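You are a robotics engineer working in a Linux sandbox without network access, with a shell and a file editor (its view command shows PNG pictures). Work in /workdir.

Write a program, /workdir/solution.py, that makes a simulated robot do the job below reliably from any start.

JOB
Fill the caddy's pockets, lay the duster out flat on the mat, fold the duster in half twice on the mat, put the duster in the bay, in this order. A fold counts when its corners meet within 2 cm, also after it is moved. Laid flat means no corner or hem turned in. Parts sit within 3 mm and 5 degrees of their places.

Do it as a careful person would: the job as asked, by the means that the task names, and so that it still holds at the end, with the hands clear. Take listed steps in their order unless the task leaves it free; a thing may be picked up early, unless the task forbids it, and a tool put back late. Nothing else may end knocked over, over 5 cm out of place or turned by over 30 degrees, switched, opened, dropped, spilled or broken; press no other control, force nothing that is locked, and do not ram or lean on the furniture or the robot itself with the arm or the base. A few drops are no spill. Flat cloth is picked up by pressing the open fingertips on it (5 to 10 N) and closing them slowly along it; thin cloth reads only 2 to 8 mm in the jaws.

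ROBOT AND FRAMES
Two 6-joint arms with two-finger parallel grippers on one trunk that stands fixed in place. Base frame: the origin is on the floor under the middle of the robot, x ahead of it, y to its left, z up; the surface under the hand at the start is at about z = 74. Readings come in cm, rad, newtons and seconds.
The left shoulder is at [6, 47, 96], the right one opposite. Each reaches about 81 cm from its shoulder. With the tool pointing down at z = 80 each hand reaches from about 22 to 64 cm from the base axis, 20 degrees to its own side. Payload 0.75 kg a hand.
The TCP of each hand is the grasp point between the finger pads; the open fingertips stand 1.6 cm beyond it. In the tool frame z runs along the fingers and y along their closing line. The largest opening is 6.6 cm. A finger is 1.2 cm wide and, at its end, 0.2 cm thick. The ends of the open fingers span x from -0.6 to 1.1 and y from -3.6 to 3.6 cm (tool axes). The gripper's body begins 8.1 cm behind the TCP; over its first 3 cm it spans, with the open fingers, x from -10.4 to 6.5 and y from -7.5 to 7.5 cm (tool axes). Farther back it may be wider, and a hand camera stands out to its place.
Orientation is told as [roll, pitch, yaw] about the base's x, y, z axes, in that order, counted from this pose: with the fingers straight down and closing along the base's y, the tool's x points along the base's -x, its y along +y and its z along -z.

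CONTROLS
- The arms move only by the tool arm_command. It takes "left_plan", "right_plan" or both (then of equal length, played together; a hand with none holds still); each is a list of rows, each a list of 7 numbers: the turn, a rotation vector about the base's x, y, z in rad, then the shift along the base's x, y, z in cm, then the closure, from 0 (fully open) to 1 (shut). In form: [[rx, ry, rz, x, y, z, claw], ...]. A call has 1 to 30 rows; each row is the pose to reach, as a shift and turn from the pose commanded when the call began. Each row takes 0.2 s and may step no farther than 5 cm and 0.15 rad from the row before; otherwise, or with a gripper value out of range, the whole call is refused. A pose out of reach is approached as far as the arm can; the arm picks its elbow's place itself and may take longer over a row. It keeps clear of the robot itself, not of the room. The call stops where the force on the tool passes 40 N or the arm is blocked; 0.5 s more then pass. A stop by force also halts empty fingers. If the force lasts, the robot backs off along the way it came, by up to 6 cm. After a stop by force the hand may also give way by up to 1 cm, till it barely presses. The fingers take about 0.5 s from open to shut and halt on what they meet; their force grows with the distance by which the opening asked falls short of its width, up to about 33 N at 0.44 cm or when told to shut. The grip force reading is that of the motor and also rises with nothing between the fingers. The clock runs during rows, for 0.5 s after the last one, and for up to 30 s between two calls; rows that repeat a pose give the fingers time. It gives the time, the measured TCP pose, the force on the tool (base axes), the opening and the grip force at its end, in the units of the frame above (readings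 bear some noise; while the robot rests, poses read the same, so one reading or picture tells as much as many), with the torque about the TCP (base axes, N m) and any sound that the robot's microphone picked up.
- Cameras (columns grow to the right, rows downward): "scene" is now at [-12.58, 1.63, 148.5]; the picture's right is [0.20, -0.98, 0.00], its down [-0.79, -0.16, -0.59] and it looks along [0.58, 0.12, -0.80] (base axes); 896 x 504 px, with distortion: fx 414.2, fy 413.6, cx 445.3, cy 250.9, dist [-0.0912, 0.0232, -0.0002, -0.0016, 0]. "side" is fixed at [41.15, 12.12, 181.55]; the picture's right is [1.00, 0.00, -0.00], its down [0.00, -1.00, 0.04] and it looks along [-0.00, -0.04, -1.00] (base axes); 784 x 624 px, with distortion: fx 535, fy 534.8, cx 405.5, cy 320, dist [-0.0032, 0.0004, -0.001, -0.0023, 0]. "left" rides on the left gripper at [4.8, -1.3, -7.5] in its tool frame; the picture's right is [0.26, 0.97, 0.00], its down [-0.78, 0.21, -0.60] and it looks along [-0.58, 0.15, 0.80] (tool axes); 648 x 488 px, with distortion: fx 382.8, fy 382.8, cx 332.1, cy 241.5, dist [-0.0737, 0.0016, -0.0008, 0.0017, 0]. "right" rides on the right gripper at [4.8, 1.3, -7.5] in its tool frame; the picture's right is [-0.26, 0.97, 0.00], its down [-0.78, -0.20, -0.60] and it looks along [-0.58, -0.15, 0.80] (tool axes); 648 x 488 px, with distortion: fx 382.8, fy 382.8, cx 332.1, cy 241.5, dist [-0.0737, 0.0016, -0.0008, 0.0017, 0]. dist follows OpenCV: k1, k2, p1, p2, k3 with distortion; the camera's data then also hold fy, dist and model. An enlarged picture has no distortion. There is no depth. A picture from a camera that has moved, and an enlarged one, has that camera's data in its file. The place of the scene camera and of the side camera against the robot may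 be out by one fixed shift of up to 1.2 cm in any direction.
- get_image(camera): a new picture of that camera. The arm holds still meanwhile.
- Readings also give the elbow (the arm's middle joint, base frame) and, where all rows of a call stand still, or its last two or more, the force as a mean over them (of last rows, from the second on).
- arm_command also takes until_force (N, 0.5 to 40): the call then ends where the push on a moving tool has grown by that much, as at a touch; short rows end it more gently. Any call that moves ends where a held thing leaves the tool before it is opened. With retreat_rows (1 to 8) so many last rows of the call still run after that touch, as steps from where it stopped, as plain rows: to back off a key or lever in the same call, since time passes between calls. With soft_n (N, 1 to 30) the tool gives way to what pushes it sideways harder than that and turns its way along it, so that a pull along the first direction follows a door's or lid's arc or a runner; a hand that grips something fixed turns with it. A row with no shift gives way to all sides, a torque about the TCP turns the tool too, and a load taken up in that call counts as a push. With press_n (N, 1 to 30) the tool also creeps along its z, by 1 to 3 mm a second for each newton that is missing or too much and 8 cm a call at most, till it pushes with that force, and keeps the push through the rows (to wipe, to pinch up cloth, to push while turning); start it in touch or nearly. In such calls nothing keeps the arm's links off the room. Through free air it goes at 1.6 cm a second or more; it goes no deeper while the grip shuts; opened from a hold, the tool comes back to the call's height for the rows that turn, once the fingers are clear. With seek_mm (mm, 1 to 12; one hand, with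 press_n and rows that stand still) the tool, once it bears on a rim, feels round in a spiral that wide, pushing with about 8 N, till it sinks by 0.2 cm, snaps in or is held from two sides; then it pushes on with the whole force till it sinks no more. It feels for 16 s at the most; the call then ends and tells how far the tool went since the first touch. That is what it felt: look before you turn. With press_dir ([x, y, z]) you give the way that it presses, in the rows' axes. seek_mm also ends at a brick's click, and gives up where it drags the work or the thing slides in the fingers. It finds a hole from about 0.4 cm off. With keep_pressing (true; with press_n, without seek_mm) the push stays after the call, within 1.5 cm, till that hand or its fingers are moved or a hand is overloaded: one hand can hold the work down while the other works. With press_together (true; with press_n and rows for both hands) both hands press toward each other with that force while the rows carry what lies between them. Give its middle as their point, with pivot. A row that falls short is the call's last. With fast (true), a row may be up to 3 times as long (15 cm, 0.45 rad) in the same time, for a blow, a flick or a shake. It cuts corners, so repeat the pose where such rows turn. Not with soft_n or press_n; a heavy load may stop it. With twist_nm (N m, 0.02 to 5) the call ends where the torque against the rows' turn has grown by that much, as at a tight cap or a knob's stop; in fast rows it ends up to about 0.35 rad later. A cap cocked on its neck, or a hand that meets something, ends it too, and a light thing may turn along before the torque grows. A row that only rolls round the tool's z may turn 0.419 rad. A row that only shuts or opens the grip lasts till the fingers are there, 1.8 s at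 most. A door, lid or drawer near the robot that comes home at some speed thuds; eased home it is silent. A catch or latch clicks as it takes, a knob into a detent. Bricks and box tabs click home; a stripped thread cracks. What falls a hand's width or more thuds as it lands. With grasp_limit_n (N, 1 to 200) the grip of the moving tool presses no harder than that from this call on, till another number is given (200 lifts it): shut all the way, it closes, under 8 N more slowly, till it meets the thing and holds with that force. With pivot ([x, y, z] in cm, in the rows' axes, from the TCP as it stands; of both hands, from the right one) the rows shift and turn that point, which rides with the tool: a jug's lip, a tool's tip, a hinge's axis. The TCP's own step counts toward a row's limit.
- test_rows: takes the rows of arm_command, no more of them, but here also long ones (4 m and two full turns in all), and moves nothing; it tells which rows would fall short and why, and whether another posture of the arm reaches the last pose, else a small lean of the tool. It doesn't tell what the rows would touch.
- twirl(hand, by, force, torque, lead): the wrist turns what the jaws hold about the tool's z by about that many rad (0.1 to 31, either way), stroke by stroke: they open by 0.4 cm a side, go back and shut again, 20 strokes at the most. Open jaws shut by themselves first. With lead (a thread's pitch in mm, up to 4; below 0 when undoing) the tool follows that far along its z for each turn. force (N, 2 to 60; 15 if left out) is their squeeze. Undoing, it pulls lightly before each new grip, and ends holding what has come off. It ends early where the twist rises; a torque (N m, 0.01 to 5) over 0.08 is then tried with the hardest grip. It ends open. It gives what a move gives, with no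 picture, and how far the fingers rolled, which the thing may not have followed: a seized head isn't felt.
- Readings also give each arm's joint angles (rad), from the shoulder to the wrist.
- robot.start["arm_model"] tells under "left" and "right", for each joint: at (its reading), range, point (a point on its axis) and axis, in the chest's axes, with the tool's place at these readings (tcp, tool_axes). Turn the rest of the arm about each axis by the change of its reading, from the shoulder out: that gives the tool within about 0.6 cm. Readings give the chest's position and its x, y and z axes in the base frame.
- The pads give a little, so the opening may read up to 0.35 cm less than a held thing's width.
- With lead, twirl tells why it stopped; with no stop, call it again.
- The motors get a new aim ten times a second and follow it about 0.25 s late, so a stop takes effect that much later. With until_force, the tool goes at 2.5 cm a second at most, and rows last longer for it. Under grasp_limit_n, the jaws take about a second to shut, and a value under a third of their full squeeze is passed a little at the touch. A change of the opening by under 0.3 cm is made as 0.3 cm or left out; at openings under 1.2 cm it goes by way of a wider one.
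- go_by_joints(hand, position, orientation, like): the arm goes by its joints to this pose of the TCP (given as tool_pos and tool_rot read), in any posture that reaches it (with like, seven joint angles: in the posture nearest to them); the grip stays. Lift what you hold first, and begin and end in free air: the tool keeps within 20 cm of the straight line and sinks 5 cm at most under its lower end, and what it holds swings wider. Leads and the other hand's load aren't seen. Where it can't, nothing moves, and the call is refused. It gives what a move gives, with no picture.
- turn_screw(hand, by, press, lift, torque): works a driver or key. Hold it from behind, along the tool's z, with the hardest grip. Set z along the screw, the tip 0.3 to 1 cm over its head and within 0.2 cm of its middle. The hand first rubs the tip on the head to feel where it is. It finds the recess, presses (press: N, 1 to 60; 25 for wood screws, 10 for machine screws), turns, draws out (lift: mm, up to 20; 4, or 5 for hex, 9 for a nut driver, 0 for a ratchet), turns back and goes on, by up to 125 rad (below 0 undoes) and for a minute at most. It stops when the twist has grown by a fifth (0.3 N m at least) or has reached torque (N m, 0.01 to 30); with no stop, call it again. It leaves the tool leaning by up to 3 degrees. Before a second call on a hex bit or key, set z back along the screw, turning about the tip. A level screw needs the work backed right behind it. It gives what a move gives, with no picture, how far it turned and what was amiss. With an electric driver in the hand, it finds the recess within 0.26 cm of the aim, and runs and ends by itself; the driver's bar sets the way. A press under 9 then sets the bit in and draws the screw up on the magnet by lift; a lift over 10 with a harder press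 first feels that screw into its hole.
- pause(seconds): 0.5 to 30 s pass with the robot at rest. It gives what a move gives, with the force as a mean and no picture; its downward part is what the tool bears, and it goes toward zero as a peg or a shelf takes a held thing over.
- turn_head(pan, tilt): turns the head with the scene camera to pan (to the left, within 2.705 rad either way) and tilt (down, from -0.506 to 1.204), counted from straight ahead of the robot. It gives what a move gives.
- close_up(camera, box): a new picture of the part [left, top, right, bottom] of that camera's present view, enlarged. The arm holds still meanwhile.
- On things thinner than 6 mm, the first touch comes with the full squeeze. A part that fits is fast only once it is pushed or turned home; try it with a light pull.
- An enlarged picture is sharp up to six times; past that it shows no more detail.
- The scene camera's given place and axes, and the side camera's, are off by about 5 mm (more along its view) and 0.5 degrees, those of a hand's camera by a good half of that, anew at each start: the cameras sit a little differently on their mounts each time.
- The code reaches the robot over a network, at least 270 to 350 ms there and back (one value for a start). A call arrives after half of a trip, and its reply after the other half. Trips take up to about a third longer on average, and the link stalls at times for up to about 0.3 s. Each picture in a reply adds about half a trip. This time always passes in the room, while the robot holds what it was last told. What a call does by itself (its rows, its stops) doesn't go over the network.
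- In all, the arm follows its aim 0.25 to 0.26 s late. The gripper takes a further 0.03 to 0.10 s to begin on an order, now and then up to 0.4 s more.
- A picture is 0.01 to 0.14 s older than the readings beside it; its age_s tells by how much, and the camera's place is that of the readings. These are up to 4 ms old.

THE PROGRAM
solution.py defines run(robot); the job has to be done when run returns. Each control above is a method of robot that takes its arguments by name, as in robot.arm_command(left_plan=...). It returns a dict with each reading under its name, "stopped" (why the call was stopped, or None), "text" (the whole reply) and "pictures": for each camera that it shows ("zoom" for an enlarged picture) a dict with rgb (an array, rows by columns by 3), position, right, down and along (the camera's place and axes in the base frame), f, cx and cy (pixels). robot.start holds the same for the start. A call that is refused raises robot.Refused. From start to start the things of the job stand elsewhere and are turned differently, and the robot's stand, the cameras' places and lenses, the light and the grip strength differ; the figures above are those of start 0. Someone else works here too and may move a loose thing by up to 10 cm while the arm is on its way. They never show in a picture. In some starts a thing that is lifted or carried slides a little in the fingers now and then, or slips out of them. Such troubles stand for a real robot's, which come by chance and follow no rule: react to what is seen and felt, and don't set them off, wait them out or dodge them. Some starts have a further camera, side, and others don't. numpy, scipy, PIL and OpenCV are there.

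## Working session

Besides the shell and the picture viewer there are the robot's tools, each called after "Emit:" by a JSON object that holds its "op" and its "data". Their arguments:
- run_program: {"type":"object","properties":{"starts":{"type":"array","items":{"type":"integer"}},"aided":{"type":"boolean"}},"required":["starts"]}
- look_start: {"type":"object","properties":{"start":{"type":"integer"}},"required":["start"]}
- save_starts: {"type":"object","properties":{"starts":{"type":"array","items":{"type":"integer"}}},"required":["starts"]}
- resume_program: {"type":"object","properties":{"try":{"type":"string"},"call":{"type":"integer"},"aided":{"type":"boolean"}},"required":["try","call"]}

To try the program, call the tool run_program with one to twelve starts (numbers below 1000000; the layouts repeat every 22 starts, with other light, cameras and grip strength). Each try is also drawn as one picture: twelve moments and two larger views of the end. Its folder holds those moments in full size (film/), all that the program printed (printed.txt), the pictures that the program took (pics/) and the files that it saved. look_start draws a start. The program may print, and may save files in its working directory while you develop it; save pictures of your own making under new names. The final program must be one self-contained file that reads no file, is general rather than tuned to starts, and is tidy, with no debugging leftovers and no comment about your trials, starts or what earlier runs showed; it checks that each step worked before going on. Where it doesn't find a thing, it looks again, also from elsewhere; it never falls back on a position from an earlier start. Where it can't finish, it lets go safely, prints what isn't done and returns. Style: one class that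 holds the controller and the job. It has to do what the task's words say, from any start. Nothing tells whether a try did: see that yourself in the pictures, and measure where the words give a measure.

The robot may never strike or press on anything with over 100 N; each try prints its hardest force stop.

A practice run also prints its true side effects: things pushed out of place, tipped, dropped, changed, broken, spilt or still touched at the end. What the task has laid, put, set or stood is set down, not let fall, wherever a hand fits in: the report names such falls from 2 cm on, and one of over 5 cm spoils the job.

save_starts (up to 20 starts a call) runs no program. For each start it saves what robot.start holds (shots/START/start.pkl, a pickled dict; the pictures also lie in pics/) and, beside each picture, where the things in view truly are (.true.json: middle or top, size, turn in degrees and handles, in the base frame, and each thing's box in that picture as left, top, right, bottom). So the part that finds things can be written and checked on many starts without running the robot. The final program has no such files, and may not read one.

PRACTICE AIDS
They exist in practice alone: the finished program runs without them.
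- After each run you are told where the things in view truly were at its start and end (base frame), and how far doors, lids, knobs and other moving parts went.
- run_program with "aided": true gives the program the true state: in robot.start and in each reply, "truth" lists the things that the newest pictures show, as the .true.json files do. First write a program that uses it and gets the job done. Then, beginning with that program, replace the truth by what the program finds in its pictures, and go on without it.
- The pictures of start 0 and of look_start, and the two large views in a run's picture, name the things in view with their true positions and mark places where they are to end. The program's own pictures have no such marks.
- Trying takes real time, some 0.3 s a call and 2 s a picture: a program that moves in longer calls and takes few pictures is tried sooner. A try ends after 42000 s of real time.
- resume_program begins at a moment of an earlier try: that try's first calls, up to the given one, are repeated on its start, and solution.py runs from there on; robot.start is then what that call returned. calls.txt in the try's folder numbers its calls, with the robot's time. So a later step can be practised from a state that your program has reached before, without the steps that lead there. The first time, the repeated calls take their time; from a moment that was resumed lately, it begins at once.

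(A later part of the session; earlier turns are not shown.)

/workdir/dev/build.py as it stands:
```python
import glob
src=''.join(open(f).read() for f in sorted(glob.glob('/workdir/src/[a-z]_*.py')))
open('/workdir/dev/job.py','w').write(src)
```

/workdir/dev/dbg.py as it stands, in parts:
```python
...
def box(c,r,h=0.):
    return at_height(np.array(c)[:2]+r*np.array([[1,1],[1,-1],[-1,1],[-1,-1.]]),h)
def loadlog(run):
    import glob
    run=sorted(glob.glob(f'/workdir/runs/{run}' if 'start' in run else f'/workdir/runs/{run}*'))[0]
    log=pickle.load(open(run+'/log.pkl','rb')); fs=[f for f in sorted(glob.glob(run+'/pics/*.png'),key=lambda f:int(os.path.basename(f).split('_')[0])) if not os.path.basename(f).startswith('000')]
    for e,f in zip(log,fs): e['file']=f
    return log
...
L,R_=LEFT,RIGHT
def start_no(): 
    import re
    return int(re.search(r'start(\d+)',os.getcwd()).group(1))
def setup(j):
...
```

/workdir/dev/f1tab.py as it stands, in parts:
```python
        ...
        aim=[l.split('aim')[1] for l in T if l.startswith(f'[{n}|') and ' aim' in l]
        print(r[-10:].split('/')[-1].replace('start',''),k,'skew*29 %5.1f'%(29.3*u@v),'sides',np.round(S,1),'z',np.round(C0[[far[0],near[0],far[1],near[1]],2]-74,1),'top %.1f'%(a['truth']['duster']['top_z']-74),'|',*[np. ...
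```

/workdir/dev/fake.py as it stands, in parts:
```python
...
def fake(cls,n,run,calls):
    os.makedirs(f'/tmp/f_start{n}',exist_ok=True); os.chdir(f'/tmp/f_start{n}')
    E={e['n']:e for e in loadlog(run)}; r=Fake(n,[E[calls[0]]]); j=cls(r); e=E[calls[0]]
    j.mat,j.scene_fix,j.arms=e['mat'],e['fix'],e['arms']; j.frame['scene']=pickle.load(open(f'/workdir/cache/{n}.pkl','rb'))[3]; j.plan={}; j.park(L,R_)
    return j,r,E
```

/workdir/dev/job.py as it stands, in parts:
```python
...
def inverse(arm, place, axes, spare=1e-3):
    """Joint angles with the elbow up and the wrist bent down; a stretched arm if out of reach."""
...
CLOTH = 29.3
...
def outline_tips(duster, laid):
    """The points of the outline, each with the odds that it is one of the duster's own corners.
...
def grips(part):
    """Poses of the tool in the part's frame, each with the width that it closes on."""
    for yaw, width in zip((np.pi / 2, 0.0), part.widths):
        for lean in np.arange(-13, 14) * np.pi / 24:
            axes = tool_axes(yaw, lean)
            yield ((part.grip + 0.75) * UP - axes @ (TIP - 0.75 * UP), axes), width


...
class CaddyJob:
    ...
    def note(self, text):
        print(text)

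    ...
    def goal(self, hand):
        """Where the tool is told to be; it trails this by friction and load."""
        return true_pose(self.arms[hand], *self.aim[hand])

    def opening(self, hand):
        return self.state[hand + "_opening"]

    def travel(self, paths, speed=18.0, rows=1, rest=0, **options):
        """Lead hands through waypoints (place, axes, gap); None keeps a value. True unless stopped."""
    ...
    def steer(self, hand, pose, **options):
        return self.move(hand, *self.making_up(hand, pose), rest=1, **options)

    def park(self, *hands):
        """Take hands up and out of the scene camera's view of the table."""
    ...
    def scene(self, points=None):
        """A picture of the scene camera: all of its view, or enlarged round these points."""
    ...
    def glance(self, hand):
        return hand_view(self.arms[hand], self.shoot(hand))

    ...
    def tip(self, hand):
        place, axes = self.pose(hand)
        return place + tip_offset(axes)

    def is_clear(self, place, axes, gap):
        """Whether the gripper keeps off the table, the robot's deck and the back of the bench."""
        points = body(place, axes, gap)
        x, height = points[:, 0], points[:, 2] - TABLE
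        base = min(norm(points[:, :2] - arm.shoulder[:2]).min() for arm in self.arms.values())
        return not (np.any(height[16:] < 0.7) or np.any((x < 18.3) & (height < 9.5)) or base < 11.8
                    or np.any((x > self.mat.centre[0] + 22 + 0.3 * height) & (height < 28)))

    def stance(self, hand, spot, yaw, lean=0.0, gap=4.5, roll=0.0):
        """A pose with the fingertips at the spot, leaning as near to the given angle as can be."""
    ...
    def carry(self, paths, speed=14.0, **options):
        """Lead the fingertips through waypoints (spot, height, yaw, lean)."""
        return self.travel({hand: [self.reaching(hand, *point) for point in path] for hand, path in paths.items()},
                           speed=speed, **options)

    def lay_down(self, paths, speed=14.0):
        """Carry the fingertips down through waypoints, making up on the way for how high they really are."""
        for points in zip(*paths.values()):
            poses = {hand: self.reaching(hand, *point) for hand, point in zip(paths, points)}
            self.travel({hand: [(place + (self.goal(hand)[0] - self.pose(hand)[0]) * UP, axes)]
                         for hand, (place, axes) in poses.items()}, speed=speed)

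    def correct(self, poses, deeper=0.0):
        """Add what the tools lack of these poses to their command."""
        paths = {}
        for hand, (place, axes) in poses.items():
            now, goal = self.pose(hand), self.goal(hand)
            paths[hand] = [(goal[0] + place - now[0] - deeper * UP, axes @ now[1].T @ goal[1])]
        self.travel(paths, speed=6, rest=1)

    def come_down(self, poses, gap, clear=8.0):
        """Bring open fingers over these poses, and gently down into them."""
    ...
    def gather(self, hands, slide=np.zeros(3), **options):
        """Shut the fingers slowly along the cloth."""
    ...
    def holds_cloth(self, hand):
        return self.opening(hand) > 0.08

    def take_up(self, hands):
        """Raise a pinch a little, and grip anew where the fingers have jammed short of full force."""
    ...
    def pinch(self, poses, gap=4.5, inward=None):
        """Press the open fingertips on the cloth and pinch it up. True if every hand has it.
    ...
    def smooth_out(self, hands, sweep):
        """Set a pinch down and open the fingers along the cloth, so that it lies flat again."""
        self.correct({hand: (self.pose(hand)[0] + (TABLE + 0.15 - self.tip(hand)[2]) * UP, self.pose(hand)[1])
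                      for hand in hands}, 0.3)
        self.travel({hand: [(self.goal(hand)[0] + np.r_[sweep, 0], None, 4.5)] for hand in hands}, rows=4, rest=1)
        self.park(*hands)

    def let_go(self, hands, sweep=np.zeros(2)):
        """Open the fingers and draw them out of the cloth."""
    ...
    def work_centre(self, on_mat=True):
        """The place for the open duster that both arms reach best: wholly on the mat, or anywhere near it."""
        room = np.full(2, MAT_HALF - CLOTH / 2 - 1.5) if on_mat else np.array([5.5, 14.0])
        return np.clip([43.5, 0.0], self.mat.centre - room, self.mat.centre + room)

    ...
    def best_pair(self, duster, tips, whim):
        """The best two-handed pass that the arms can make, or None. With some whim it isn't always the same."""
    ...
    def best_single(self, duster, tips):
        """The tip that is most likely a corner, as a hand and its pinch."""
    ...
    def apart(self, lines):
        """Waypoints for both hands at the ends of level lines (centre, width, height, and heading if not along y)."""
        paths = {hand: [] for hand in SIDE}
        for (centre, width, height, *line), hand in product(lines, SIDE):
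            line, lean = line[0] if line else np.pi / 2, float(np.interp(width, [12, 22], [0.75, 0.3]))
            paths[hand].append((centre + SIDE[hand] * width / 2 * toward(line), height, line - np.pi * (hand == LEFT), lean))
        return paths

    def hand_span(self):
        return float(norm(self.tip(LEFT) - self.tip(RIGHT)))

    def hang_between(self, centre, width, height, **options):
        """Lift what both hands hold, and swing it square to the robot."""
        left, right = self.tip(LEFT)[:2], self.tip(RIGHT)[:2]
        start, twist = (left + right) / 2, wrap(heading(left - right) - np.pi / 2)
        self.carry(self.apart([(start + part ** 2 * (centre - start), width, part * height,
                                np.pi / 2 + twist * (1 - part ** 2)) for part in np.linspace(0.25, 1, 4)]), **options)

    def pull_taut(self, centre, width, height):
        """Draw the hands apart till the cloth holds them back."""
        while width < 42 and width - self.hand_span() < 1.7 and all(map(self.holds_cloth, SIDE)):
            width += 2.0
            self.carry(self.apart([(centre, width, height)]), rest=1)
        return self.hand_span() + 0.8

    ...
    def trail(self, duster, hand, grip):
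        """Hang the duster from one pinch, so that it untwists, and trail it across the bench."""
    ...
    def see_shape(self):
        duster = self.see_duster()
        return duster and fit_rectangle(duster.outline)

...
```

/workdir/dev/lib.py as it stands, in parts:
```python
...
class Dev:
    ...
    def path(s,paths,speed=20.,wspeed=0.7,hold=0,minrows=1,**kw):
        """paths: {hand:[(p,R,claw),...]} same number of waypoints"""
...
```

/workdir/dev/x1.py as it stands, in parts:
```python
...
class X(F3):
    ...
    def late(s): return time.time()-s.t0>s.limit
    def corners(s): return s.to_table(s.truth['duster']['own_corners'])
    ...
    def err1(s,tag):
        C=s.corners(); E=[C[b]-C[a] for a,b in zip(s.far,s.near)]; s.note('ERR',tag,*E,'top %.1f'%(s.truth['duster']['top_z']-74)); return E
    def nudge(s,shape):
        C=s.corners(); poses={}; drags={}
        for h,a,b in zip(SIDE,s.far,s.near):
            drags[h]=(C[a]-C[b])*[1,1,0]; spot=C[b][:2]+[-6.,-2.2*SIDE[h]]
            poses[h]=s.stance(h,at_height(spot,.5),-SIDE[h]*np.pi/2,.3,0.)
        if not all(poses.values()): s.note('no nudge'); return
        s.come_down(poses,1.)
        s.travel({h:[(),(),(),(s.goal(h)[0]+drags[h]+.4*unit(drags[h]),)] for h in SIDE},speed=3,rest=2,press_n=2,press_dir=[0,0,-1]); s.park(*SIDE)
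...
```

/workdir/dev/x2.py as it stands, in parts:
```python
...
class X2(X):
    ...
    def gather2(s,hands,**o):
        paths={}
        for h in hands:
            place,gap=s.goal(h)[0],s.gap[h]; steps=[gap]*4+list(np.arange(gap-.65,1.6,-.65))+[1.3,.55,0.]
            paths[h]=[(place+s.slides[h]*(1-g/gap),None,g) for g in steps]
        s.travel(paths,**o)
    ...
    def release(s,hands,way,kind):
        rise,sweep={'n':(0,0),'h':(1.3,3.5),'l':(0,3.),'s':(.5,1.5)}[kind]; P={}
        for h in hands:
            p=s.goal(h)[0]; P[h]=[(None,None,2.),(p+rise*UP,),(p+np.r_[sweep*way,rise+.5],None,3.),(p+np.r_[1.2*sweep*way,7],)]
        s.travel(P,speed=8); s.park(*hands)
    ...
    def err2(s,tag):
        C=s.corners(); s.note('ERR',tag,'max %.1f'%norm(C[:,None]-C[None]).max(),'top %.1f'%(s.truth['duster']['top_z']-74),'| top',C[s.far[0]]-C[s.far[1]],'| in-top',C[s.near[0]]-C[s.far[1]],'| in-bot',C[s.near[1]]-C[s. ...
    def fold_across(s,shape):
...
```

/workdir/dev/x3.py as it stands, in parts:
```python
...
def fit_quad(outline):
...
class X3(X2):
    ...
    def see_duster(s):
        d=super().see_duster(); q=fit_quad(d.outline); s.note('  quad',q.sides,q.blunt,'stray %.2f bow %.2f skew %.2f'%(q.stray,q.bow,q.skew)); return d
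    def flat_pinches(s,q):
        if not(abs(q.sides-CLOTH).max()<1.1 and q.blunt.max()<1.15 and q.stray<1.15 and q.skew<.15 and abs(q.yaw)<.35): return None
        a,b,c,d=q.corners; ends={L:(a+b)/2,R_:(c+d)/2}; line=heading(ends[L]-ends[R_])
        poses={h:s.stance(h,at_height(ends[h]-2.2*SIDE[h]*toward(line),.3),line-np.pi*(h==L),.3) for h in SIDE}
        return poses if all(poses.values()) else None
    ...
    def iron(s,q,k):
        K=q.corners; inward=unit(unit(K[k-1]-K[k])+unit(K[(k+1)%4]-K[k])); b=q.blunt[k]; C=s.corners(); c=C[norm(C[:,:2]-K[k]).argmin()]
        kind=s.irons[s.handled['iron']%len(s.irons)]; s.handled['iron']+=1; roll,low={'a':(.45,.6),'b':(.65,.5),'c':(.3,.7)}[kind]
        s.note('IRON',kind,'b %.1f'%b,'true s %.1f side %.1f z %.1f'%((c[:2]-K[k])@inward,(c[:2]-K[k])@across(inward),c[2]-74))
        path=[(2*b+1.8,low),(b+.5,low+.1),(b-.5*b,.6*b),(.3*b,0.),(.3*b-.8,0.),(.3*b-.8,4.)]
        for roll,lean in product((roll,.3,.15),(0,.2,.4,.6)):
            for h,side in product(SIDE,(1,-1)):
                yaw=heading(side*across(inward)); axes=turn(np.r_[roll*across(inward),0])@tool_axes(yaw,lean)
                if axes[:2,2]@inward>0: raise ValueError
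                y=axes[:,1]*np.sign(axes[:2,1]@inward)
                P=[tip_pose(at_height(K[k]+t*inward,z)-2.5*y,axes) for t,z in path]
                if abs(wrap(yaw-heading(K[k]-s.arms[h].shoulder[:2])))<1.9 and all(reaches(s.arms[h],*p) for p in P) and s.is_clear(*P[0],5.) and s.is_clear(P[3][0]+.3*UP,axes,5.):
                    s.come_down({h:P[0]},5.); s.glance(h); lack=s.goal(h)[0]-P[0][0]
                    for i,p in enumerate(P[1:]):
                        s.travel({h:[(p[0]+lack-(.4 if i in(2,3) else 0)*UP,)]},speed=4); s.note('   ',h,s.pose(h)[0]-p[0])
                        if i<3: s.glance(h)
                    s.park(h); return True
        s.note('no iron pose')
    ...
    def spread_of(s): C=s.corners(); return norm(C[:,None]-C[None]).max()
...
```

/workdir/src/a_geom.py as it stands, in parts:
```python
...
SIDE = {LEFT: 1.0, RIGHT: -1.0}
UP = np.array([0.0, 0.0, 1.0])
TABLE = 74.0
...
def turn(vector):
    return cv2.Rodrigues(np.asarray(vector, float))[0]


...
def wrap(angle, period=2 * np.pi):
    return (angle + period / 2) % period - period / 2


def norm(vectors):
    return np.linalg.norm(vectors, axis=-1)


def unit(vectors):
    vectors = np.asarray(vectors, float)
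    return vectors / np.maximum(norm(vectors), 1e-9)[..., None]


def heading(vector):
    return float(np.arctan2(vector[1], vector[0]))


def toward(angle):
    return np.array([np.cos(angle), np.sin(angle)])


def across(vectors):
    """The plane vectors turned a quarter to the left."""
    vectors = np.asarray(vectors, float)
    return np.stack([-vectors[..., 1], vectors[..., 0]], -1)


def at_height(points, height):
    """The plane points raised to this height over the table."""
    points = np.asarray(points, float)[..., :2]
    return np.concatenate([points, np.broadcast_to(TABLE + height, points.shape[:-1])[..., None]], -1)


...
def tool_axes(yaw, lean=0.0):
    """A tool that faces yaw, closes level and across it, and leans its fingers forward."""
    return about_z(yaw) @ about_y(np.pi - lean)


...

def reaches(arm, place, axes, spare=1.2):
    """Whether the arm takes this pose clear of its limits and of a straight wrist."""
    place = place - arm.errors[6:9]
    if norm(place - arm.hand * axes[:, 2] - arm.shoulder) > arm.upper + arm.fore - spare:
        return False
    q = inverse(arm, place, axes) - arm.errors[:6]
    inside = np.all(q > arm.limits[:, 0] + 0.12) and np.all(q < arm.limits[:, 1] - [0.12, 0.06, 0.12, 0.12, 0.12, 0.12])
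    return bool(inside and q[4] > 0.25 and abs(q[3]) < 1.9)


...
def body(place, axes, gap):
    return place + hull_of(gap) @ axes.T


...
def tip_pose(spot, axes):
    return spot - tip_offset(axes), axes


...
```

```bash
cd /workdir; sed -i 's/and abs(q\[3\]) < 1.9)/and abs(q[3]) < twist)/; s/^def reaches(arm, place, axes, spare=1.2):/def reaches(arm, place, axes, spare=1.2, twist=1.9):/' src/a_geom.py; python3 dev/build.py
cat > dev/x4.py <<'E'
from x3 import *
def level(v): return np.r_[v,0.]
class X4(X3):
    limit=4000; flip=False; empties=0
    # ---- poses for held cloth
    def tilted(s,hand,spot,base):
        out=unit((spot-s.arms[hand].shoulder)[:2])
        for short in np.arange(0,30,1.5):
            for tilt in np.arange(0,.9,.04):
                pose=tip_pose(spot-level(short*out),turn(tilt*level(-across(out)))@base)
                if reaches(s.arms[hand],*pose,twist=2.7) and s.is_clear(*pose,0.):
                    if tilt>.2 or short: s.note('    tilted',hand,tilt,short)
                    return pose
        s.note('    NOPOSE',hand,spot); return s.goal(hand)
    def held_axes(s,hand,line,roll):
        g=s.grips[hand]; return turn(-roll*level(toward(line)))@tool_axes(line+g.turn,g.lean)
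    def lowest(s,line,roll):
        return max([1.]+[1.3-body(*tip_pose(np.zeros(3),s.held_axes(h,line,roll)),2.)[16:,2].min() for h in s.grips if roll>.3])
    def held(s,centre,height,line,roll=0.):
        height=max(height,s.lowest(line,roll))
        return {h:s.tilted(h,at_height(centre+g.along*toward(line),height),s.held_axes(h,line,roll)) for h,g in s.grips.items()}
    def lead(s,frames,speed=10,**o):
        P=[s.held(*f) for f in frames]; return s.travel({h:[p[h] for p in P] for h in s.grips},speed=speed,**o)
    def lower(s,frames,speed=10):
        for f in frames:
            s.travel({h:[(p+(s.goal(h)[0]-s.pose(h)[0])*UP,R)] for h,(p,R) in s.held(*f).items()},speed=speed)
    def lay(s,end,line,roll,run=19):
        way=across(toward(line))
        s.lower([(end-b*run/19*way,z,line,roll*k) for b,z,k in((14,11.8,.6),(8,9.5,.9),(2,4.5,1),(0,3.2,1),(0,1.,1))[:4 if s.lowest(line,roll)>3 else 5]])
        s.note('  laid',*[f"{h[0]} {s.tip(h)} z={s.pose(h)[1][:,2]} o={s.opening(h)}" for h in s.grips])
    def unhand(s,line,roll):
        way=across(toward(line))
        if roll<.3: return s.release(list(s.grips),way,'h')
        back=level(np.sin(roll)*way)+np.cos(roll)*UP
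        s.travel({h:[(None,None,1.6),(s.goal(h)[0]+3.8*back,),(s.goal(h)[0]+4*back+5*UP,)] for h in s.grips},speed=8); s.park(*s.grips)
    def snap(s,c,r=15,z=2.): s.scene(box(c,r,z))
    # ---- measuring
    def err4(s,tag,tail):
        C=s.corners(); b=s.bottom; F=np.stack([level(tail),level(across(tail)),UP],1); o=C[s.far[b]]
        s.note('ERR',tag,'max %.1f'%norm(C[:,None]-C[None]).max(),'top %.1f'%(s.truth['duster']['top_z']-74),'| in-bot',(C[s.near[b]]-o)@F,'| in-top',(C[s.near[1-b]]-o)@F,'| top',(C[s.far[1-b]]-o)@F)
    # ---- flat
    def ear(s,q):
        if s.laid is None or q.skew>.3: return None
        away=cdist(q.corners,np.linspace(*s.laid,20)).min(1)>15; k=int((q.blunt*away).argmax())
        full=any(away[n%4] and abs(q.sides[min(n,k)%4]-CLOTH)<1.2 for n in(k-1,k+1))
        return k if away[k] and full and q.sides.min()>22 and 1.25<q.blunt[k]<3.2 and q.bow<1.6 else None
    def bend_back(s,q,k):
        K=q.corners; inward=unit(unit(K[k-1]-K[k])+unit(K[(k+1)%4]-K[k])); b=q.blunt[k]; C=s.corners(); c=C[norm(C[:,:2]-K[k]).argmin()]
        s.note('EAR b %.1f'%b,'true s %.1f side %.1f z %.1f'%((c[:2]-K[k])@inward,(c[:2]-K[k])@across(inward),c[2]-74)); spot=K[k]+1.9*inward; opts=[]
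        for h,side in product(SIDE,(1,-1)):
            yaw=heading(side*across(inward)); pose=s.stance(h,at_height(spot,.35),yaw,0.,5.); rel=abs(wrap(yaw-heading(spot-s.arms[h].shoulder[:2])))
            if pose and rel<2.2: opts.append((rel+3*abs(pose[1][2,0])+.05*norm(spot+12*inward-s.arms[h].shoulder[:2]),h,yaw,pose))
        if not opts: s.note('no ear pose'); return False
        _,h,yaw,pose=min(opts,key=lambda o:o[0]); s.come_down({h:pose},5.,5.); s.glance(h); s.gather([h]); s.take_up([h])
        if not s.holds_cloth(h): s.park(h); s.empties+=1; return False
        at=lambda t,z:s.tilted(h,at_height(spot+t*inward,z),pose[1])
        s.travel({h:[at(2,6),at(8,6),at(12,2)]},speed=12); s.steer(h,at(13,.7),speed=6); s.snap(spot+6*inward,12)
        s.travel({h:[at(9,5),at(3,4.5),at(-.5,2)]},speed=12); s.steer(h,at(-.5,.8),speed=6); s.let_go([h],-1.5*inward); return True
    def step(s,duster,q):
        k=s.ear(q); s.flip=False
        if k is not None and s.ironed<2:
            s.ironed+=1; n=s.empties
            if s.bend_back(q,k): return
            if s.empties>n: s.ironed=2; return
        s.flip=k is not None and s.empties>=2; s.ironed=0
        if s.flip: s.note('FLIP'); s.empties=0
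        s.open_further(duster,None,s.stuck)
    def open_further(s,duster,shape,stuck):
        tips=outline_tips(duster,s.laid); s.hem=None
        plan=None if s.laid is None or (stuck%4==3 and duster.area<.7*CLOTH**2) else s.best_pair(duster,tips,.1*min(stuck,3))
        if not plan: return s.trail(duster,*s.best_single(duster,tips))
        s.v='0'
        if s.hem:
            v=s.lands[s.handled['fin']%len(s.lands)]; s.handled['fin']+=1
            poses={h:s.stance(h,at_height(e.corner+{'K':2.7,'M':3.3}[v]*e.along+.9*e.inward,.3),heading(SIDE[h]*across(e.along)),0.,4.2) for h,e in zip(SIDE,s.hem)}
            if all(poses.values()):
                s.v=v; s.slides={h:level(2.*e.along) for h,e in zip(SIDE,s.hem)}
                s.come_down(poses,4.2); s.gather2(poses,press_n=4,press_dir=[0,0,-1]); s.take_up(poses)
                if all(map(s.holds_cloth,SIDE)): s.flat_hands=True; s.spread(plan.way,True); s.flat_hands=False
                else: s.note('MISSED'); s.smooth_out(SIDE,[0,0])
                return
        if not s.pinch({h:g.pose for h,g in plan.grips.items()},inward=duster.centre): return s.smooth_out(SIDE,[0,0])
        s.spread(plan.way,bool(s.hem))
    def spread(s,way,on_mat):
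        v=s.v; way=-way if s.flip else way; s.note('SPREAD',way,on_mat,v)
        centre,width,way=s.work_centre(),s.hand_span()+.8,np.array([way,0])
        s.hang_between(centre-8*way,width,30.); width=s.pull_taut(centre-8*way,width,30.)
        end=centre+(CLOTH/2-(4.8 if v=='0' else 1.2))*way
        s.carry(s.apart([(end-31*way,width,28.)]),rest=3)
        pts=((16,14,0),(4,3.2,0),(0,1.,0)) if v=='0' else ((17,15,0),(5,5,0),(0,1.,0)) if v=='K' else ((17,15,0),(5,5,0),(0,1.,2.4))
        s.lay_down(s.apart([(end-b*way,width-w,h) for b,h,w in pts]))
        if v=='0': s.smooth_out(SIDE,2.6*way)
        else:
            s.correct({h:(s.pose(h)[0]+(TABLE+.15-s.tip(h)[2])*UP,s.pose(h)[1]) for h in SIDE},.3)
            s.travel({h:[(s.goal(h)[0]+level(.8*way+[0,2.*SIDE[h]]),None,4.5)] for h in SIDE},rows=4,rest=1)
            if v=='M': s.travel({h:[(s.goal(h)[0]+level([0,1.5*SIDE[h]]),)] for h in SIDE},speed=6,rest=1)
            s.park(*SIDE)
        s.laid=[end+[0,side*width/2] for side in(1,-1)]
    # ---- fold 1
    def fold_lengthwise(s,poses):
        rolls=s.f1[s.handled['f1']%len(s.f1)]; s.handled['f1']+=1; s.note('FOLD1',rolls); C0=s.corners()
        o=np.argsort(-C0[:,0]); s.far=sorted(o[:2],key=lambda k:-C0[k,1]); s.near=sorted(o[2:],key=lambda k:-C0[k,1])
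        if not s.pinch(poses): s.smooth_out(SIDE,[0,0]); return
        width=s.hand_span()+.8; mid=(s.tip(L)+s.tip(R_))[:2]/2; line=np.pi/2
        s.grips={h:Bag(along=SIDE[h]*width/2,turn=-np.pi*(h==L),lean=.3) for h in SIDE}
        end=np.array([35.,np.clip(9*np.sign(s.mat.centre[1]),s.mat.centre[1]-3.5,s.mat.centre[1]+3.5)])
        s.lead([(mid,8,heading(s.tip(L)-s.tip(R_))),(mid,14,line)])
        for i,roll in enumerate(rolls):
            if i: s.lead([(end+[4,0],10,line,.5*rolls[i-1])])
            s.lead([(end+[19,0],15.5,line,.25*roll)],rest=3); s.lay(end,line,roll); s.snap(end+[7,0],19); s.err1('held1 %.2f'%roll)
        s.unhand(line,roll); s.laid=[end+[0,side*width/2] for side in(1,-1)]
    def nudge(s,kind):
        C=s.corners(); poses={}; drags={}; s.note('NUDGE',kind)
        for h,a,b in zip(SIDE,s.far,s.near):
            drags[h]=(C[b]-C[a])*[1,1,0]+[-.3,0,0]; spot=np.array([min(C[a,0],C[b,0])-kind,SIDE[h]*(min(SIDE[h]*C[[a,b],1])-2.)])
            poses[h]=s.stance(h,at_height(spot,.6),-SIDE[h]*np.pi/2,.2,1.)
        if not all(poses.values()): s.note('no nudge'); return
        s.come_down(poses,1.); p={h:s.tip(h) for h in SIDE}
        s.travel({h:[(),(),(),(s.goal(h)[0]+drags[h]+.5*unit(drags[h]),)] for h in SIDE},speed=3,rest=2,press_n=1.5,press_dir=[0,0,-1])
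        s.note('  dragged',*[s.tip(h)-p[h] for h in SIDE]); s.snap(C.mean(0),19); s.err1('nudging'); s.park(*SIDE)
    # ---- fold 2
    def cross_pinches(s,shape,kind,lift):
        out=toward(shape.yaw); far,near=(L,R_) if shape.centre[1]>0 else (R_,L)
        a=shape.centre-(shape.size[0]/2-.6)*out; short=14.65-np.sqrt(14.65**2-lift**2)
        b=shape.centre+(shape.size[0]/2-(1.3 if kind=='S' else 1.7+short))*out
        for la,lb,dy in product((.5,.62,.75),(.1,.3),(0,.15,.3)):
            A=s.stance(near,at_height(a,.3),shape.yaw-SIDE[near]*dy,la,6.5)
            B=s.stance(far,at_height(b,.25),shape.yaw-SIDE[far]*np.pi/2,lb,4.5,-.11*SIDE[far]) if kind=='S' else s.stance(far,at_height(b,.3 if kind=='P' else .5),shape.yaw,lb,6.5)
            if A and B and min(cdist(body(A[0]+dz*UP,A[1],6.5),body(*B,6.5)).min() for dz in(-8,-4,0,3,6,9))>1.8:
                return Bag(near=near,far=far,A=A,B=B,width=norm(b-a)+short,line=shape.yaw+np.pi*(far==R_),out=out)
    def fold_across(s,shape):
        kind,lift,rolls=s.f2[s.handled['f2']%len(s.f2)]; s.handled['f2']+=1; s.note('FOLD2',kind,lift,rolls)
        p=s.cross_pinches(shape,kind,lift)
        if not p: s.note('no cross pose'); return False
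        near,far=p.near,p.far; s.bottom=0 if far==L else 1
        s.travel({far:[(p.B[0]+[6,12*SIDE[far],14],p.B[1],6.5),(p.B[0]+[3,0,9],)]})
        if not s.pinch({near:p.A},6.5,shape.centre): s.park(L,R_); return False
        if kind=='S':
            s.come_down({far:p.B},4.5); s.correct({far:p.B},.5); s.gather([far],level(-2.25*p.out))
        else:
            s.steer(near,(p.A[0]+lift*UP,p.A[1]),speed=8); s.glance(far); s.snap(shape.centre,17); C=s.corners()
            s.note('  tent lower %.1f upper %.1f'%(norm(np.diff(C[s.near],axis=0))[0],norm(np.diff(C[s.far],axis=0))[0]),'hem x',C[:,0]-s.tip(near)[0])
            s.come_down({far:p.B},6.5); s.glance(far); s.gather([far],**(dict(press_n=3,press_dir=[0,0,-1]) if kind=='P' else {}))
        s.take_up([far]); s.glance(far)
        if not s.holds_cloth(far): s.smooth_out(SIDE,[0,0]); return False
        s.grips={}
        for h,(_,R) in((near,p.A),(far,p.B)):
            s.grips[h]=Bag(along=SIDE[h]*(p.width+1.)/2,turn=heading(-across(R[:2,1]))-p.line,lean=np.arcsin(-R[2,0]))
        mid=(s.tip(L)+s.tip(R_))[:2]/2; line=np.pi/2; end=np.array([39.,np.clip(7.,s.mat.centre[1]-9,s.mat.centre[1]+9)]); top=end+[19,0]
        s.lead([(mid,9,p.line),(mid,15.5,p.line)],rest=1); s.snap(mid,15,8); s.err4('hang',np.array([0,-SIDE[far]])); s.note('  span %.1f of %.1f'%(s.hand_span(),p.width))
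        s.lead([(mid+k**2*(top-mid),15.5,p.line+k*(line-p.line),.25*k*rolls[0]) for k in(.25,.5,.75)],speed=14)
        for i,roll in enumerate(rolls):
            if i: s.lead([(end+[4,0],10,line,.5*rolls[i-1])])
            s.lead([(top,15.5,line,.25*roll)],rest=3); s.lay(end,line,roll); s.snap(end+[7,0]); s.err4('held2 %.2f'%roll,np.array([1,0]))
            if s.spread_of()>8: break
        s.unhand(line,roll); s.laid=[end+[0,side*CLOTH/4] for side in(1,-1)]; return True
    # ---- stow
    def stow_test(s,shape):
        kind,rolls=s.st[s.handled['st']%len(s.st)]; s.handled['st']+=1; s.note('STOW',kind,rolls); h=R_
        yaw=shape.yaw-(0 if kind=='side' else np.pi/2); inward=across(toward(yaw)); half=shape.size[int(kind=='side')]/2
        pose=s.stance(h,at_height(shape.centre-(half-1.45)*inward,.25),yaw,roll=.11)
        if not pose: s.note('no scoop pose'); return
        s.come_down({h:pose},4.5); s.correct({h:pose},.5); s.gather([h],level(2.25*inward)); s.take_up([h])
        tail=toward(shape.yaw); s.snap(shape.centre); s.err4('scooped',tail)
        if not s.holds_cloth(h): return s.park(h)
        s.grips={h:Bag(along=0.,turn=np.pi,lean=np.arcsin(-pose[1][2,0]))}; p=s.tip(h)[:2]; line=yaw+np.pi
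        end=np.array([p[0]+(4 if kind!='arc' else 1),max(p[1]-24,s.mat.centre[1]-20)])
        if kind=='side': s.lead([(p+[0,-3],4,line),(end+[0,7],7,np.pi)])
        elif kind=='arc': s.lead([(p+[-2,-2],4,line+.2),(p+[-3,-7],6,line+.8),(end+[-1,7],7,np.pi-.1)])
        else: s.lead([(p+[2,0],9,line),(p+[4,0],15.5,line+.4),(end+[0,19],15.5,np.pi)],rest=2)
        if kind!='side': tail=np.array([0,1.])
        s.grips[h].lean=0.
        if kind=='hang': s.lay(end,np.pi,rolls[0])
        else: s.lower([(end+[0,3.5],5,np.pi,rolls[0]),(end,1.5,np.pi,rolls[0])],8)
        s.snap(end+[0,7]); s.err4('held3 %.2f'%rolls[0],tail)
        for roll in rolls[1:]:
            s.lower([(end+[0,1],6,np.pi,roll),(end+[0,-2],1.5,np.pi,roll)],8); s.snap(end+[0,5]); s.err4('held3 %.2f'%roll,tail)
        s.unhand(np.pi,rolls[-1]); s.laid=[end+[side*CLOTH/4,0] for side in(1,-1)]; s.see_shape(); s.err4('moved',tail)
    def cycle(s):
        while not s.late():
            duster=s.see_duster(); q=fit_quad(duster.outline); poses=s.flat_pinches(q)
            if not poses:
                s.largest,s.stuck=(duster.area,0) if duster.area>s.largest+20 else (s.largest,s.stuck+1)
                s.step(duster,q); continue
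            s.largest=s.stuck=s.empties=s.ironed=0
            s.fold_lengthwise(poses); shape=s.see_shape(); E=s.err1('fold1')
            if .7<max(map(norm,E))<4.5:
                s.nudge(s.nudges[s.handled['nu']%2]); s.handled['nu']+=1; shape=s.see_shape(); E=s.err1('nudged')
            if max(map(norm,E))>3.2 or not s.fold_across(shape): continue
            shape=s.see_shape(); s.err4('fold2',np.array([1,0]))
            if s.spread_of()<5 and shape.size.max()<19: s.stow_test(shape)
        s.see_duster()
T5,T8,P5,S0=('T',5),('T',8),('P',5),('S',0)
RA,RB,RC=(0,1.1),(.8,1.1),(1.1,.8)
V={7:(T8,P5),9:(T5,T8),10:(T8,P5),11:(P5,T8),13:(S0,T5),14:(T5,S0),16:(T8,T5),19:(P5,S0),6:(T8,S0),8:(P5,T5),12:(S0,T8),15:(T5,P5)}
def config(j,n):
    i=list(V).index(n); j.lands=['KM','MK'][i%2]; j.f1=[[(1.1,),(.85,)],[(.85,),(1.1,)],[(0,1.1),(.85,)]][i%3]; j.plan={}; j.largest=j.stuck=0
    j.f2=[(*v,[RA,RB,RC][(i+k)%3]) for k,v in enumerate(V[n])]; j.nudges=[[2.5,5],[5,2.5]][i//2%2]
    j.st=[[('arc',(0,.8)),('side',(0,.8)),('hang',(.8,))][(i//2+k)%3] for k in range(3)]
def main(j):
    config(j,start_no()); setup(j); j.cycle()
E
cat > /tmp/t.py <<'E'
import sys; sys.path.insert(0,'/workdir/dev')
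from fake import *
from x4 import *
for n,run,flat,strip,packet in((11,'048_start11',220,237,264),(14,'048_start14',101,117,None),(6,'048_start6',None,None,None)):
    E={e['n']:e for e in loadlog(run)}; D=[k for k,e in E.items() if e['tag']=='duster']
    op=lambda k:E[k]['truth']['duster']['lies_open']
    flat=flat or max(D,key=op); strip=strip or min(D,key=lambda k:abs(op(k)-.5)+(k<flat)); packet=packet or min(D,key=lambda k:abs(op(k)-.26)+(k<flat))
    j,r,E=fake(X4,n,run,[flat]); config(j,n)
    d=j.see_duster(); q=fit_quad(d.outline)
    for k in range(4): j.bend_back(q,k)
    j.laid=E[flat]['laid']; j.step(d,q); j.step(d,q)
    j.f1=[(0,.85,1.1)]; j.fold_lengthwise(j.flat_pinches(q)); r.pics=[E[strip]]; sh=j.see_shape(); j.err1('f1'); j.nudge(2.5)
    sh.centre=np.array([39.5,np.clip(9*np.sign(j.mat.centre[1]),j.mat.centre[1]-3.5,j.mat.centre[1]+3.5)])
    j.f2=[(*v,(0,.8,1.1)) for v in(T5,T8,S0)]; j.spread_of=lambda:1
    for _ in range(3): j.fold_across(sh)
    r.pics=[E[packet]]; sh=j.see_shape(); sh.centre=np.array([44,min(7,j.mat.centre[1]+9)])
    for _ in range(3): j.stow_test(sh)
    print(n,''.join(l.split(']',1)[1][:170].rstrip()+'\n' for l in open('log.txt') if not any(w in l for w in('ERR','  at ','saved','  up ','quad','LOOK'))))
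E
python3 /tmp/t.py 2>&1 | head -230
```

```text
Traceback (most recent call last):
  File "/tmp/t.py", line 16, in <module>
    r.pics=[E[packet]]; sh=j.see_shape(); sh.centre=np.array([44,min(7,j.mat.centre[1]+9)])
                           ~~~~~~~~~~~^^
  File "/workdir/dev/job.py", line 1714, in see_shape
    duster = self.see_duster()
  File "/workdir/dev/x3.py", line 18, in see_duster
    d=super().see_duster(); q=fit_quad(d.outline); s.note('  quad',q.sides,q.blunt,'stray %.2f bow %.2f skew %.2f'%(q.stray,q.bow,q.skew)); return d
  File "/workdir/dev/full.py", line 4, in see_duster
    s.tag='x'; d=super().see_duster(); s.tag='x'; return d
                 ~~~~~~~~~~~~~~~~~~^^
  File "/workdir/dev/cl3.py", line 26, in see_duster
    s.note(f'LOOK {d.area/CLOTH**2:.2f} at',r.centre-s.mat.centre,r.size,'%.0f'%np.degrees(r.yaw),r.blunt,'%.2f'%r.stray,x); s.save(f's{s.n}.pkl'); return d
                                                                                                                             ~~~~~~^^^^^^^^^^^^^^^
  File "/workdir/dev/cl3.py", line 30, in save
    pickle.dump({k:v for k,v in vars(s).items() if k not in('robot','out','log','shots')},open(name,'wb'))
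    ~~~~~~~~~~~^^^^^^^^^^^^^^^^^^^^^^^^^^^^^^^^^^^^^^^^^^^^^^^^^^^^^^^^^^^^^^^^^^^^^^^^^^^^^^^^^^^^^^^^^^^
_pickle.PicklingError: Can't pickle <function <lambda> at 0x7ff3d8fa82c0>: attribute lookup <lambda> on __main__ failed
```

```bash
cd /workdir; sed -i 's/j.spread_of=lambda:1/X4.spread_of=lambda s:1/' /tmp/t.py; python3 /tmp/t.py 2>&1 | cut -c1-150 | head -230
```

```text
11  EAR b 0.3 true s 0.7 side -0.3 z 0.9
 EAR b 0.5 true s 0.1 side -0.5 z 1.6
 EAR b 1.1 true s 0.6 side -0.9 z 0.7
 EAR b 0.3 true s 0.1 side 0.2 z 0.1
 pair (np.float64(0.9), np.float64(1.0))
 SPREAD 1.0 True M
   width 44.8
 pair (np.float64(0.84), np.float64(-1.0))
 SPREAD -1.0 True K
   width 44.7
 FOLD1 (0, 0.85, 1.1)
   laid l [34.98  3.74 75.  ] z=[-0.   -0.3  -0.96] o=0.4 r [ 35.01 -21.74  75.  ] z=[ 0.    0.3  -0.96] o=0.4
   laid l [34.99  3.72 75.95] z=[ 0.72 -0.3  -0.63] o=0.4 r [ 35.   -21.73  75.95] z=[ 0.72  0.3  -0.63] o=0.4
     NOPOSE right [ 39.   -21.75  84.  ]
     tilted right 0.16 4.5
     NOPOSE left [35.    3.75 78.04]
     NOPOSE right [ 35.   -21.75  78.04]
   laid l [36.99  3.73 79.19] z=[ 0.85 -0.3  -0.43] o=0.4 r [ 37.   -21.73  79.19] z=[ 0.85  0.3  -0.43] o=0.4
 NUDGE 2.5
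   dragged [-3.06 -2.65 -0.  ] [-2.58 -0.63  0.  ]
 FOLD2 T 5 (0, 0.8, 1.1)
 no cross pose
 FOLD2 T 8 (0, 0.8, 1.1)
 no cross pose
 FOLD2 S 0 (0, 0.8, 1.1)
   span 13.0 of 12.0
     tilted right 0.24 0.0
   laid l [39.   4.6 75. ] z=[-0.   -0.69 -0.72] o=0.4 r [39.01 -8.43 75.  ] z=[ 0.1 -0.  -1. ] o=0.4
     NOPOSE left [41.    4.62 78.5 ]
     NOPOSE left [39.    4.62 77.2 ]
     NOPOSE left [39.    4.62 76.57]
   laid l [47.02  4.62 85.55] z=[ 0.48 -0.69 -0.54] o=0.4 r [39.01 -8.42 76.58] z=[ 0.78  0.   -0.62] o=0.4
     NOPOSE left [47.    4.62 83.5 ]
     NOPOSE left [41.    4.62 79.31]
     NOPOSE left [39.    4.62 79.31]
   laid l [53.05  4.62 87.88] z=[ 0.49 -0.73 -0.47] o=0.4 r [39.01 -8.42 79.31] z=[ 0.93  0.   -0.36] o=0.4
 STOW side (0, 0.8)
 STOW hang (0.8,)
   laid r [ 44.78 -25.91  75.68] z=[ 0.    0.72 -0.7 ] o=0.4
 STOW arc (0, 0.8)

14  EAR b 0.3 true s 0.1 side 0.1 z 0.1
 EAR b 0.7 true s 0.5 side -0.4 z 0.1
 EAR b 0.4 true s 0.2 side -0.1 z 0.3
 EAR b 0.1 true s -0.5 side -0.6 z 0.1
 pair (np.float64(0.98), np.float64(-1.0))
 SPREAD -1.0 True M
   width 43.8
 pair (np.float64(0.91), np.float64(1.0))
 SPREAD 1.0 True K
   width 43.8
 FOLD1 (0, 0.85, 1.1)
   laid l [35.01 20.27 75.  ] z=[ 0.   -0.3  -0.96] o=0.4 r [34.99 -5.81 75.  ] z=[-0.    0.3  -0.96] o=0.4
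   laid l [35.01 20.27 75.96] z=[ 0.72 -0.3  -0.63] o=0.4 r [34.99 -5.81 75.96] z=[ 0.72  0.3  -0.63] o=0.4
     NOPOSE left [39.   20.26 84.  ]
     tilted left 0.16 3.0
     NOPOSE left [35.   20.26 78.04]
     NOPOSE right [35.   -5.8  78.04]
   laid l [37.   20.26 79.2 ] z=[ 0.85 -0.3  -0.43] o=0.4 r [36.99 -5.81 79.21] z=[ 0.85  0.3  -0.43] o=0.4
 NUDGE 2.5
   dragged [-1.67 -0.56 -0.  ] [-2.   -0.13  0.  ]
 FOLD2 T 5 (0, 0.8, 1.1)
 no cross pose
 FOLD2 T 8 (0, 0.8, 1.1)
 no cross pose
 FOLD2 S 0 (0, 0.8, 1.1)
   span 13.0 of 12.0
   laid r [38.99  0.5  75.  ] z=[-0.    0.69 -0.73] o=0.4 l [39.  13.5 75. ] z=[ 0.1  0.  -1. ] o=0.4
     NOPOSE right [47.   0.5 83.5]
     NOPOSE right [41.   0.5 78.5]
     NOPOSE right [39.   0.5 77.2]
     NOPOSE right [39.    0.5  76.57]
   laid r [52.99  0.5  88.63] z=[ 0.33  0.69 -0.64] o=0.4 l [39.01 13.5  76.58] z=[ 0.78  0.   -0.62] o=0.4
     NOPOSE right [47.   0.5 83.5]
     NOPOSE right [41.    0.5  79.31]
     NOPOSE right [39.    0.5  79.31]
   laid r [52.97  0.52 87.92] z=[ 0.5   0.75 -0.44] o=0.4 l [39.   13.5  79.31] z=[ 0.93  0.   -0.36] o=0.4
 STOW hang (0.8,)
     tilted right 0.36 0.0
     tilted right 0.44 0.0
   laid r [ 46.05 -16.27  75.68] z=[-0.    0.72 -0.7 ] o=0.4
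 STOW arc (0, 0.8)
 STOW side (0, 0.8)

Traceback (most recent call last):
  File "/tmp/t.py", line 12, in <module>
    j.f1=[(0,.85,1.1)]; j.fold_lengthwise(j.flat_pinches(q)); r.pics=[E[strip]]; sh=j.see_shape(); j.err1('f1'); j.nudge(2.5)
                        ~~~~~~~~~~~~~~~~~^^^^^^^^^^^^^^^^^^^
  File "/workdir/dev/x4.py", line 103, in fold_lengthwise
    if not s.pinch(poses): s.smooth_out(SIDE,[0,0]); return
           ~~~~~~~^^^^^^^
  File "/workdir/dev/job.py", line 1451, in pinch
    empty = dict(poses)
TypeError: 'NoneType' object is not iterable
```

```bash
cd /workdir; cat > /tmp/k.py <<'E'
import sys; sys.path.insert(0,'/workdir/dev')
from fake import *
from x4 import *
j,r,E=fake(X4,14,'048_start14',[101])
for h in SIDE: j.arms[h].errors[:]=0
def why(h,spot,R):
    p,R=tip_pose(spot,R); a=j.arms[h]; q=inverse(a,p,R); B=body(p,R,0.); x,z=B[:,0],B[:,2]-74
    base=min(norm(B[:,:2]-arm.shoulder[:2]).min() for arm in j.arms.values())
    return f"span {norm(p-a.hand*R[:,2]-a.shoulder):.0f} q {q} low {z[16:].min():.1f} deck {np.any((x<18.3)&(z<9.5))} base {base:.0f} ok {reaches(a,p,R,twist=2.7)}"
for name,h,y,turn_,lean in(('f1',L,21.5,-np.pi,.3),('f1',R_,-3.5,0,.3),('f2near',R_,.5,0,.5),('f2near',R_,.5,0,.75),('f2far same',L,13.5,0,.2),('f2far facing',L,13.5,-np.pi,.45)):
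    for x in(35,39,43):
        for roll in(.8,1.1):
            j.grips={h:Bag(turn=turn_,lean=lean)}; z=j.lowest(np.pi/2,roll)
            print(name,h,x,roll,'z %.1f'%z,why(h,at_height([x,y],z),j.held_axes(h,np.pi/2,roll)))
for la,lb,dist in product((.5,.62,.75),(.1,.3),(9.9,11.4)):
    A=tip_pose(at_height([32,9],.3),tool_axes(0,la)); B=tip_pose(at_height([32+dist,9],.5),tool_axes(0,lb))
    print(la,lb,dist,[round(cdist(body(A[0]+dz*UP,A[1],6.5),body(*B,6.5)).min(),1) for dz in(-8,-4,0,3,6,9)],reaches(j.arms[R_],*A),j.is_clear(*A,6.5))
E
python3 /tmp/k.py | sed 's/np.float64//g'
```

```text
f1 left 35 0.8 z 1.8 span 25 q [ 0.96  0.48  2.49 -2.48  0.7   1.7 ] low 2.0 deck False base 18 ok True
f1 left 35 1.1 z 4.0 span 24 q [ 1.09  0.6   2.53 -2.38  1.11  1.7 ] low 1.3 deck True base 17 ok True
f1 left 39 0.8 z 1.8 span 27 q [ 0.84  0.5   2.4  -2.58  0.63  1.68] low 2.0 deck False base 21 ok True
f1 left 39 1.1 z 4.0 span 26 q [ 0.94  0.6   2.45 -2.51  1.05  1.66] low 1.3 deck False base 19 ok True
f1 left 43 0.8 z 1.8 span 30 q [ 0.74  0.53  2.29 -2.66  0.55  1.65] low 2.0 deck False base 24 ok True
f1 left 43 1.1 z 4.0 span 28 q [ 0.82  0.61  2.37 -2.61  0.98  1.63] low 1.3 deck False base 21 ok True
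f1 right 35 0.8 z 1.8 span 41 q [ 1.22  0.69  1.86 -1.67  0.57  1.01] low 2.0 deck False base 35 ok True
f1 right 35 1.1 z 4.0 span 40 q [ 1.3   0.75  1.89 -1.88  0.9   1.19] low 1.3 deck True base 34 ok True
f1 right 39 0.8 z 1.8 span 42 q [ 1.13  0.72  1.79 -1.69  0.52  0.95] low 2.0 deck False base 36 ok True
f1 right 39 1.1 z 4.0 span 41 q [ 1.21  0.77  1.84 -1.95  0.84  1.17] low 1.3 deck False base 35 ok True
f1 right 43 0.8 z 1.8 span 44 q [ 1.05  0.76  1.7  -1.67  0.46  0.85] low 2.0 deck False base 38 ok True
f1 right 43 1.1 z 4.0 span 43 q [ 1.12  0.8   1.77 -2.01  0.78  1.14] low 1.3 deck False base 36 ok True
f2near right 35 0.8 z 2.0 span 41 q [ 1.19  0.72  1.84 -2.08  0.49  1.36] low 2.0 deck False base 35 ok True
f2near right 35 1.1 z 4.5 span 41 q [ 1.27  0.77  1.87 -2.16  0.82  1.35] low 1.3 deck True base 34 ok True
f2near right 39 0.8 z 2.0 span 43 q [ 1.1   0.75  1.76 -2.13  0.42  1.33] low 2.0 deck False base 37 ok True
f2near right 39 1.1 z 4.5 span 42 q [ 1.18  0.79  1.81 -2.24  0.76  1.35] low 1.3 deck False base 36 ok True
f2near right 43 0.8 z 2.0 span 45 q [ 1.02  0.79  1.67 -2.15  0.35  1.28] low 2.0 deck False base 38 ok True
f2near right 43 1.1 z 4.5 span 44 q [ 1.09  0.82  1.73 -2.31  0.69  1.34] low 1.3 deck False base 37 ok True
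f2near right 35 0.8 z 2.5 span 38 q [ 1.1   0.71  1.96 -2.86  0.58  2.01] low 1.3 deck False base 32 ok False
f2near right 35 1.1 z 5.3 span 38 q [ 1.17  0.73  2.   -2.69  0.86  1.72] low 1.3 deck False base 31 ok True
f2near right 39 0.8 z 2.5 span 40 q [ 1.01  0.74  1.88 -2.98  0.52  2.07] low 1.3 deck False base 34 ok False
f2near right 39 1.1 z 5.3 span 39 q [ 1.07  0.76  1.93 -2.79  0.8   1.75] low 1.3 deck False base 33 ok False
f2near right 43 0.8 z 2.5 span 43 q [ 0.92  0.78  1.78 -3.12  0.45  2.14] low 1.3 deck False base 36 ok False
f2near right 43 1.1 z 5.3 span 41 q [ 0.98  0.79  1.84 -2.89  0.73  1.78] low 1.3 deck False base 35 ok False
f2far same left 35 0.8 z 1.8 span 40 q [ 1.22  0.67  1.9  -1.15  0.92 -2.51] low 2.0 deck False base 28 ok True
f2far same left 35 1.1 z 3.9 span 39 q [ 1.31  0.74  1.92 -1.38  1.15 -2.2 ] low 1.3 deck True base 27 ok True
f2far same left 39 0.8 z 1.8 span 41 q [ 1.13  0.7   1.83 -1.19  0.89 -2.58] low 2.0 deck False base 30 ok True
f2far same left 39 1.1 z 3.9 span 41 q [ 1.21  0.76  1.87 -1.44  1.11 -2.25] low 1.3 deck False base 29 ok True
f2far same left 43 0.8 z 1.8 span 43 q [ 1.04  0.73  1.75 -1.2   0.86 -2.66] low 2.0 deck False base 32 ok True
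f2far same left 43 1.1 z 3.9 span 42 q [ 1.12  0.79  1.8  -1.5   1.07 -2.3 ] low 1.3 deck False base 31 ok True
f2far facing left 35 0.8 z 1.9 span 30 q [ 1.04  0.54  2.32 -2.55  0.65  1.77] low 2.0 deck False base 23 ok True
f2far facing left 35 1.1 z 4.4 span 29 q [ 1.14  0.62  2.35 -2.44  1.02  1.67] low 1.3 deck True base 22 ok True
f2far facing left 39 0.8 z 1.9 span 32 q [ 0.93  0.57  2.23 -2.66  0.58  1.77] low 2.0 deck False base 25 ok True
f2far facing left 39 1.1 z 4.4 span 30 q [ 1.02  0.63  2.28 -2.55  0.96  1.65] low 1.3 deck False base 24 ok True
f2far facing left 43 0.8 z 1.9 span 34 q [ 0.83  0.6   2.13 -2.75  0.51  1.78] low 2.0 deck False base 28 ok False
f2far facing left 43 1.1 z 4.4 span 33 q [ 0.91  0.66  2.2  -2.65  0.89  1.64] low 1.3 deck False base 26 ok True
0.5 0.1 9.9 [(0.5), (0.4), (1.2), (0.7), (1.2), (0.9)] True True
0.5 0.1 11.4 [(0.5), (0.4), (1.8), (1.1), (0.9), (1.4)] True True
0.5 0.3 9.9 [(0.4), (0.1), (0.6), (0.3), (1.0), (0.3)] True True
0.5 0.3 11.4 [(0.2), (0.3), (0.2), (0.5), (0.3), (1.0)] True True
0.62 0.1 9.9 [(0.4), (0.4), (1.1), (1.5), (0.5), (0.8)] True True
0.62 0.1 11.4 [(0.5), (1.0), (1.8), (2.4), (1.0), (0.7)] True True
0.62 0.3 9.9 [(0.3), (0.5), (0.9), (0.4), (0.6), (0.6)] True True
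0.62 0.3 11.4 [(0.1), (1.2), (0.7), (0.5), (0.6), (0.3)] True True
0.75 0.1 9.9 [(0.5), (1.6), (2.1), (3.0), (1.6), (1.3)] True True
0.75 0.1 11.4 [(1.9), (2.6), (3.5), (3.9), (3.0), (2.7)] True True
0.75 0.3 9.9 [(0.1), (1.7), (0.4), (1.2), (0.3), (0.9)] True True
0.75 0.3 11.4 [(0.5), (2.7), (0.9), (1.4), (0.9), (0.4)] True True
```

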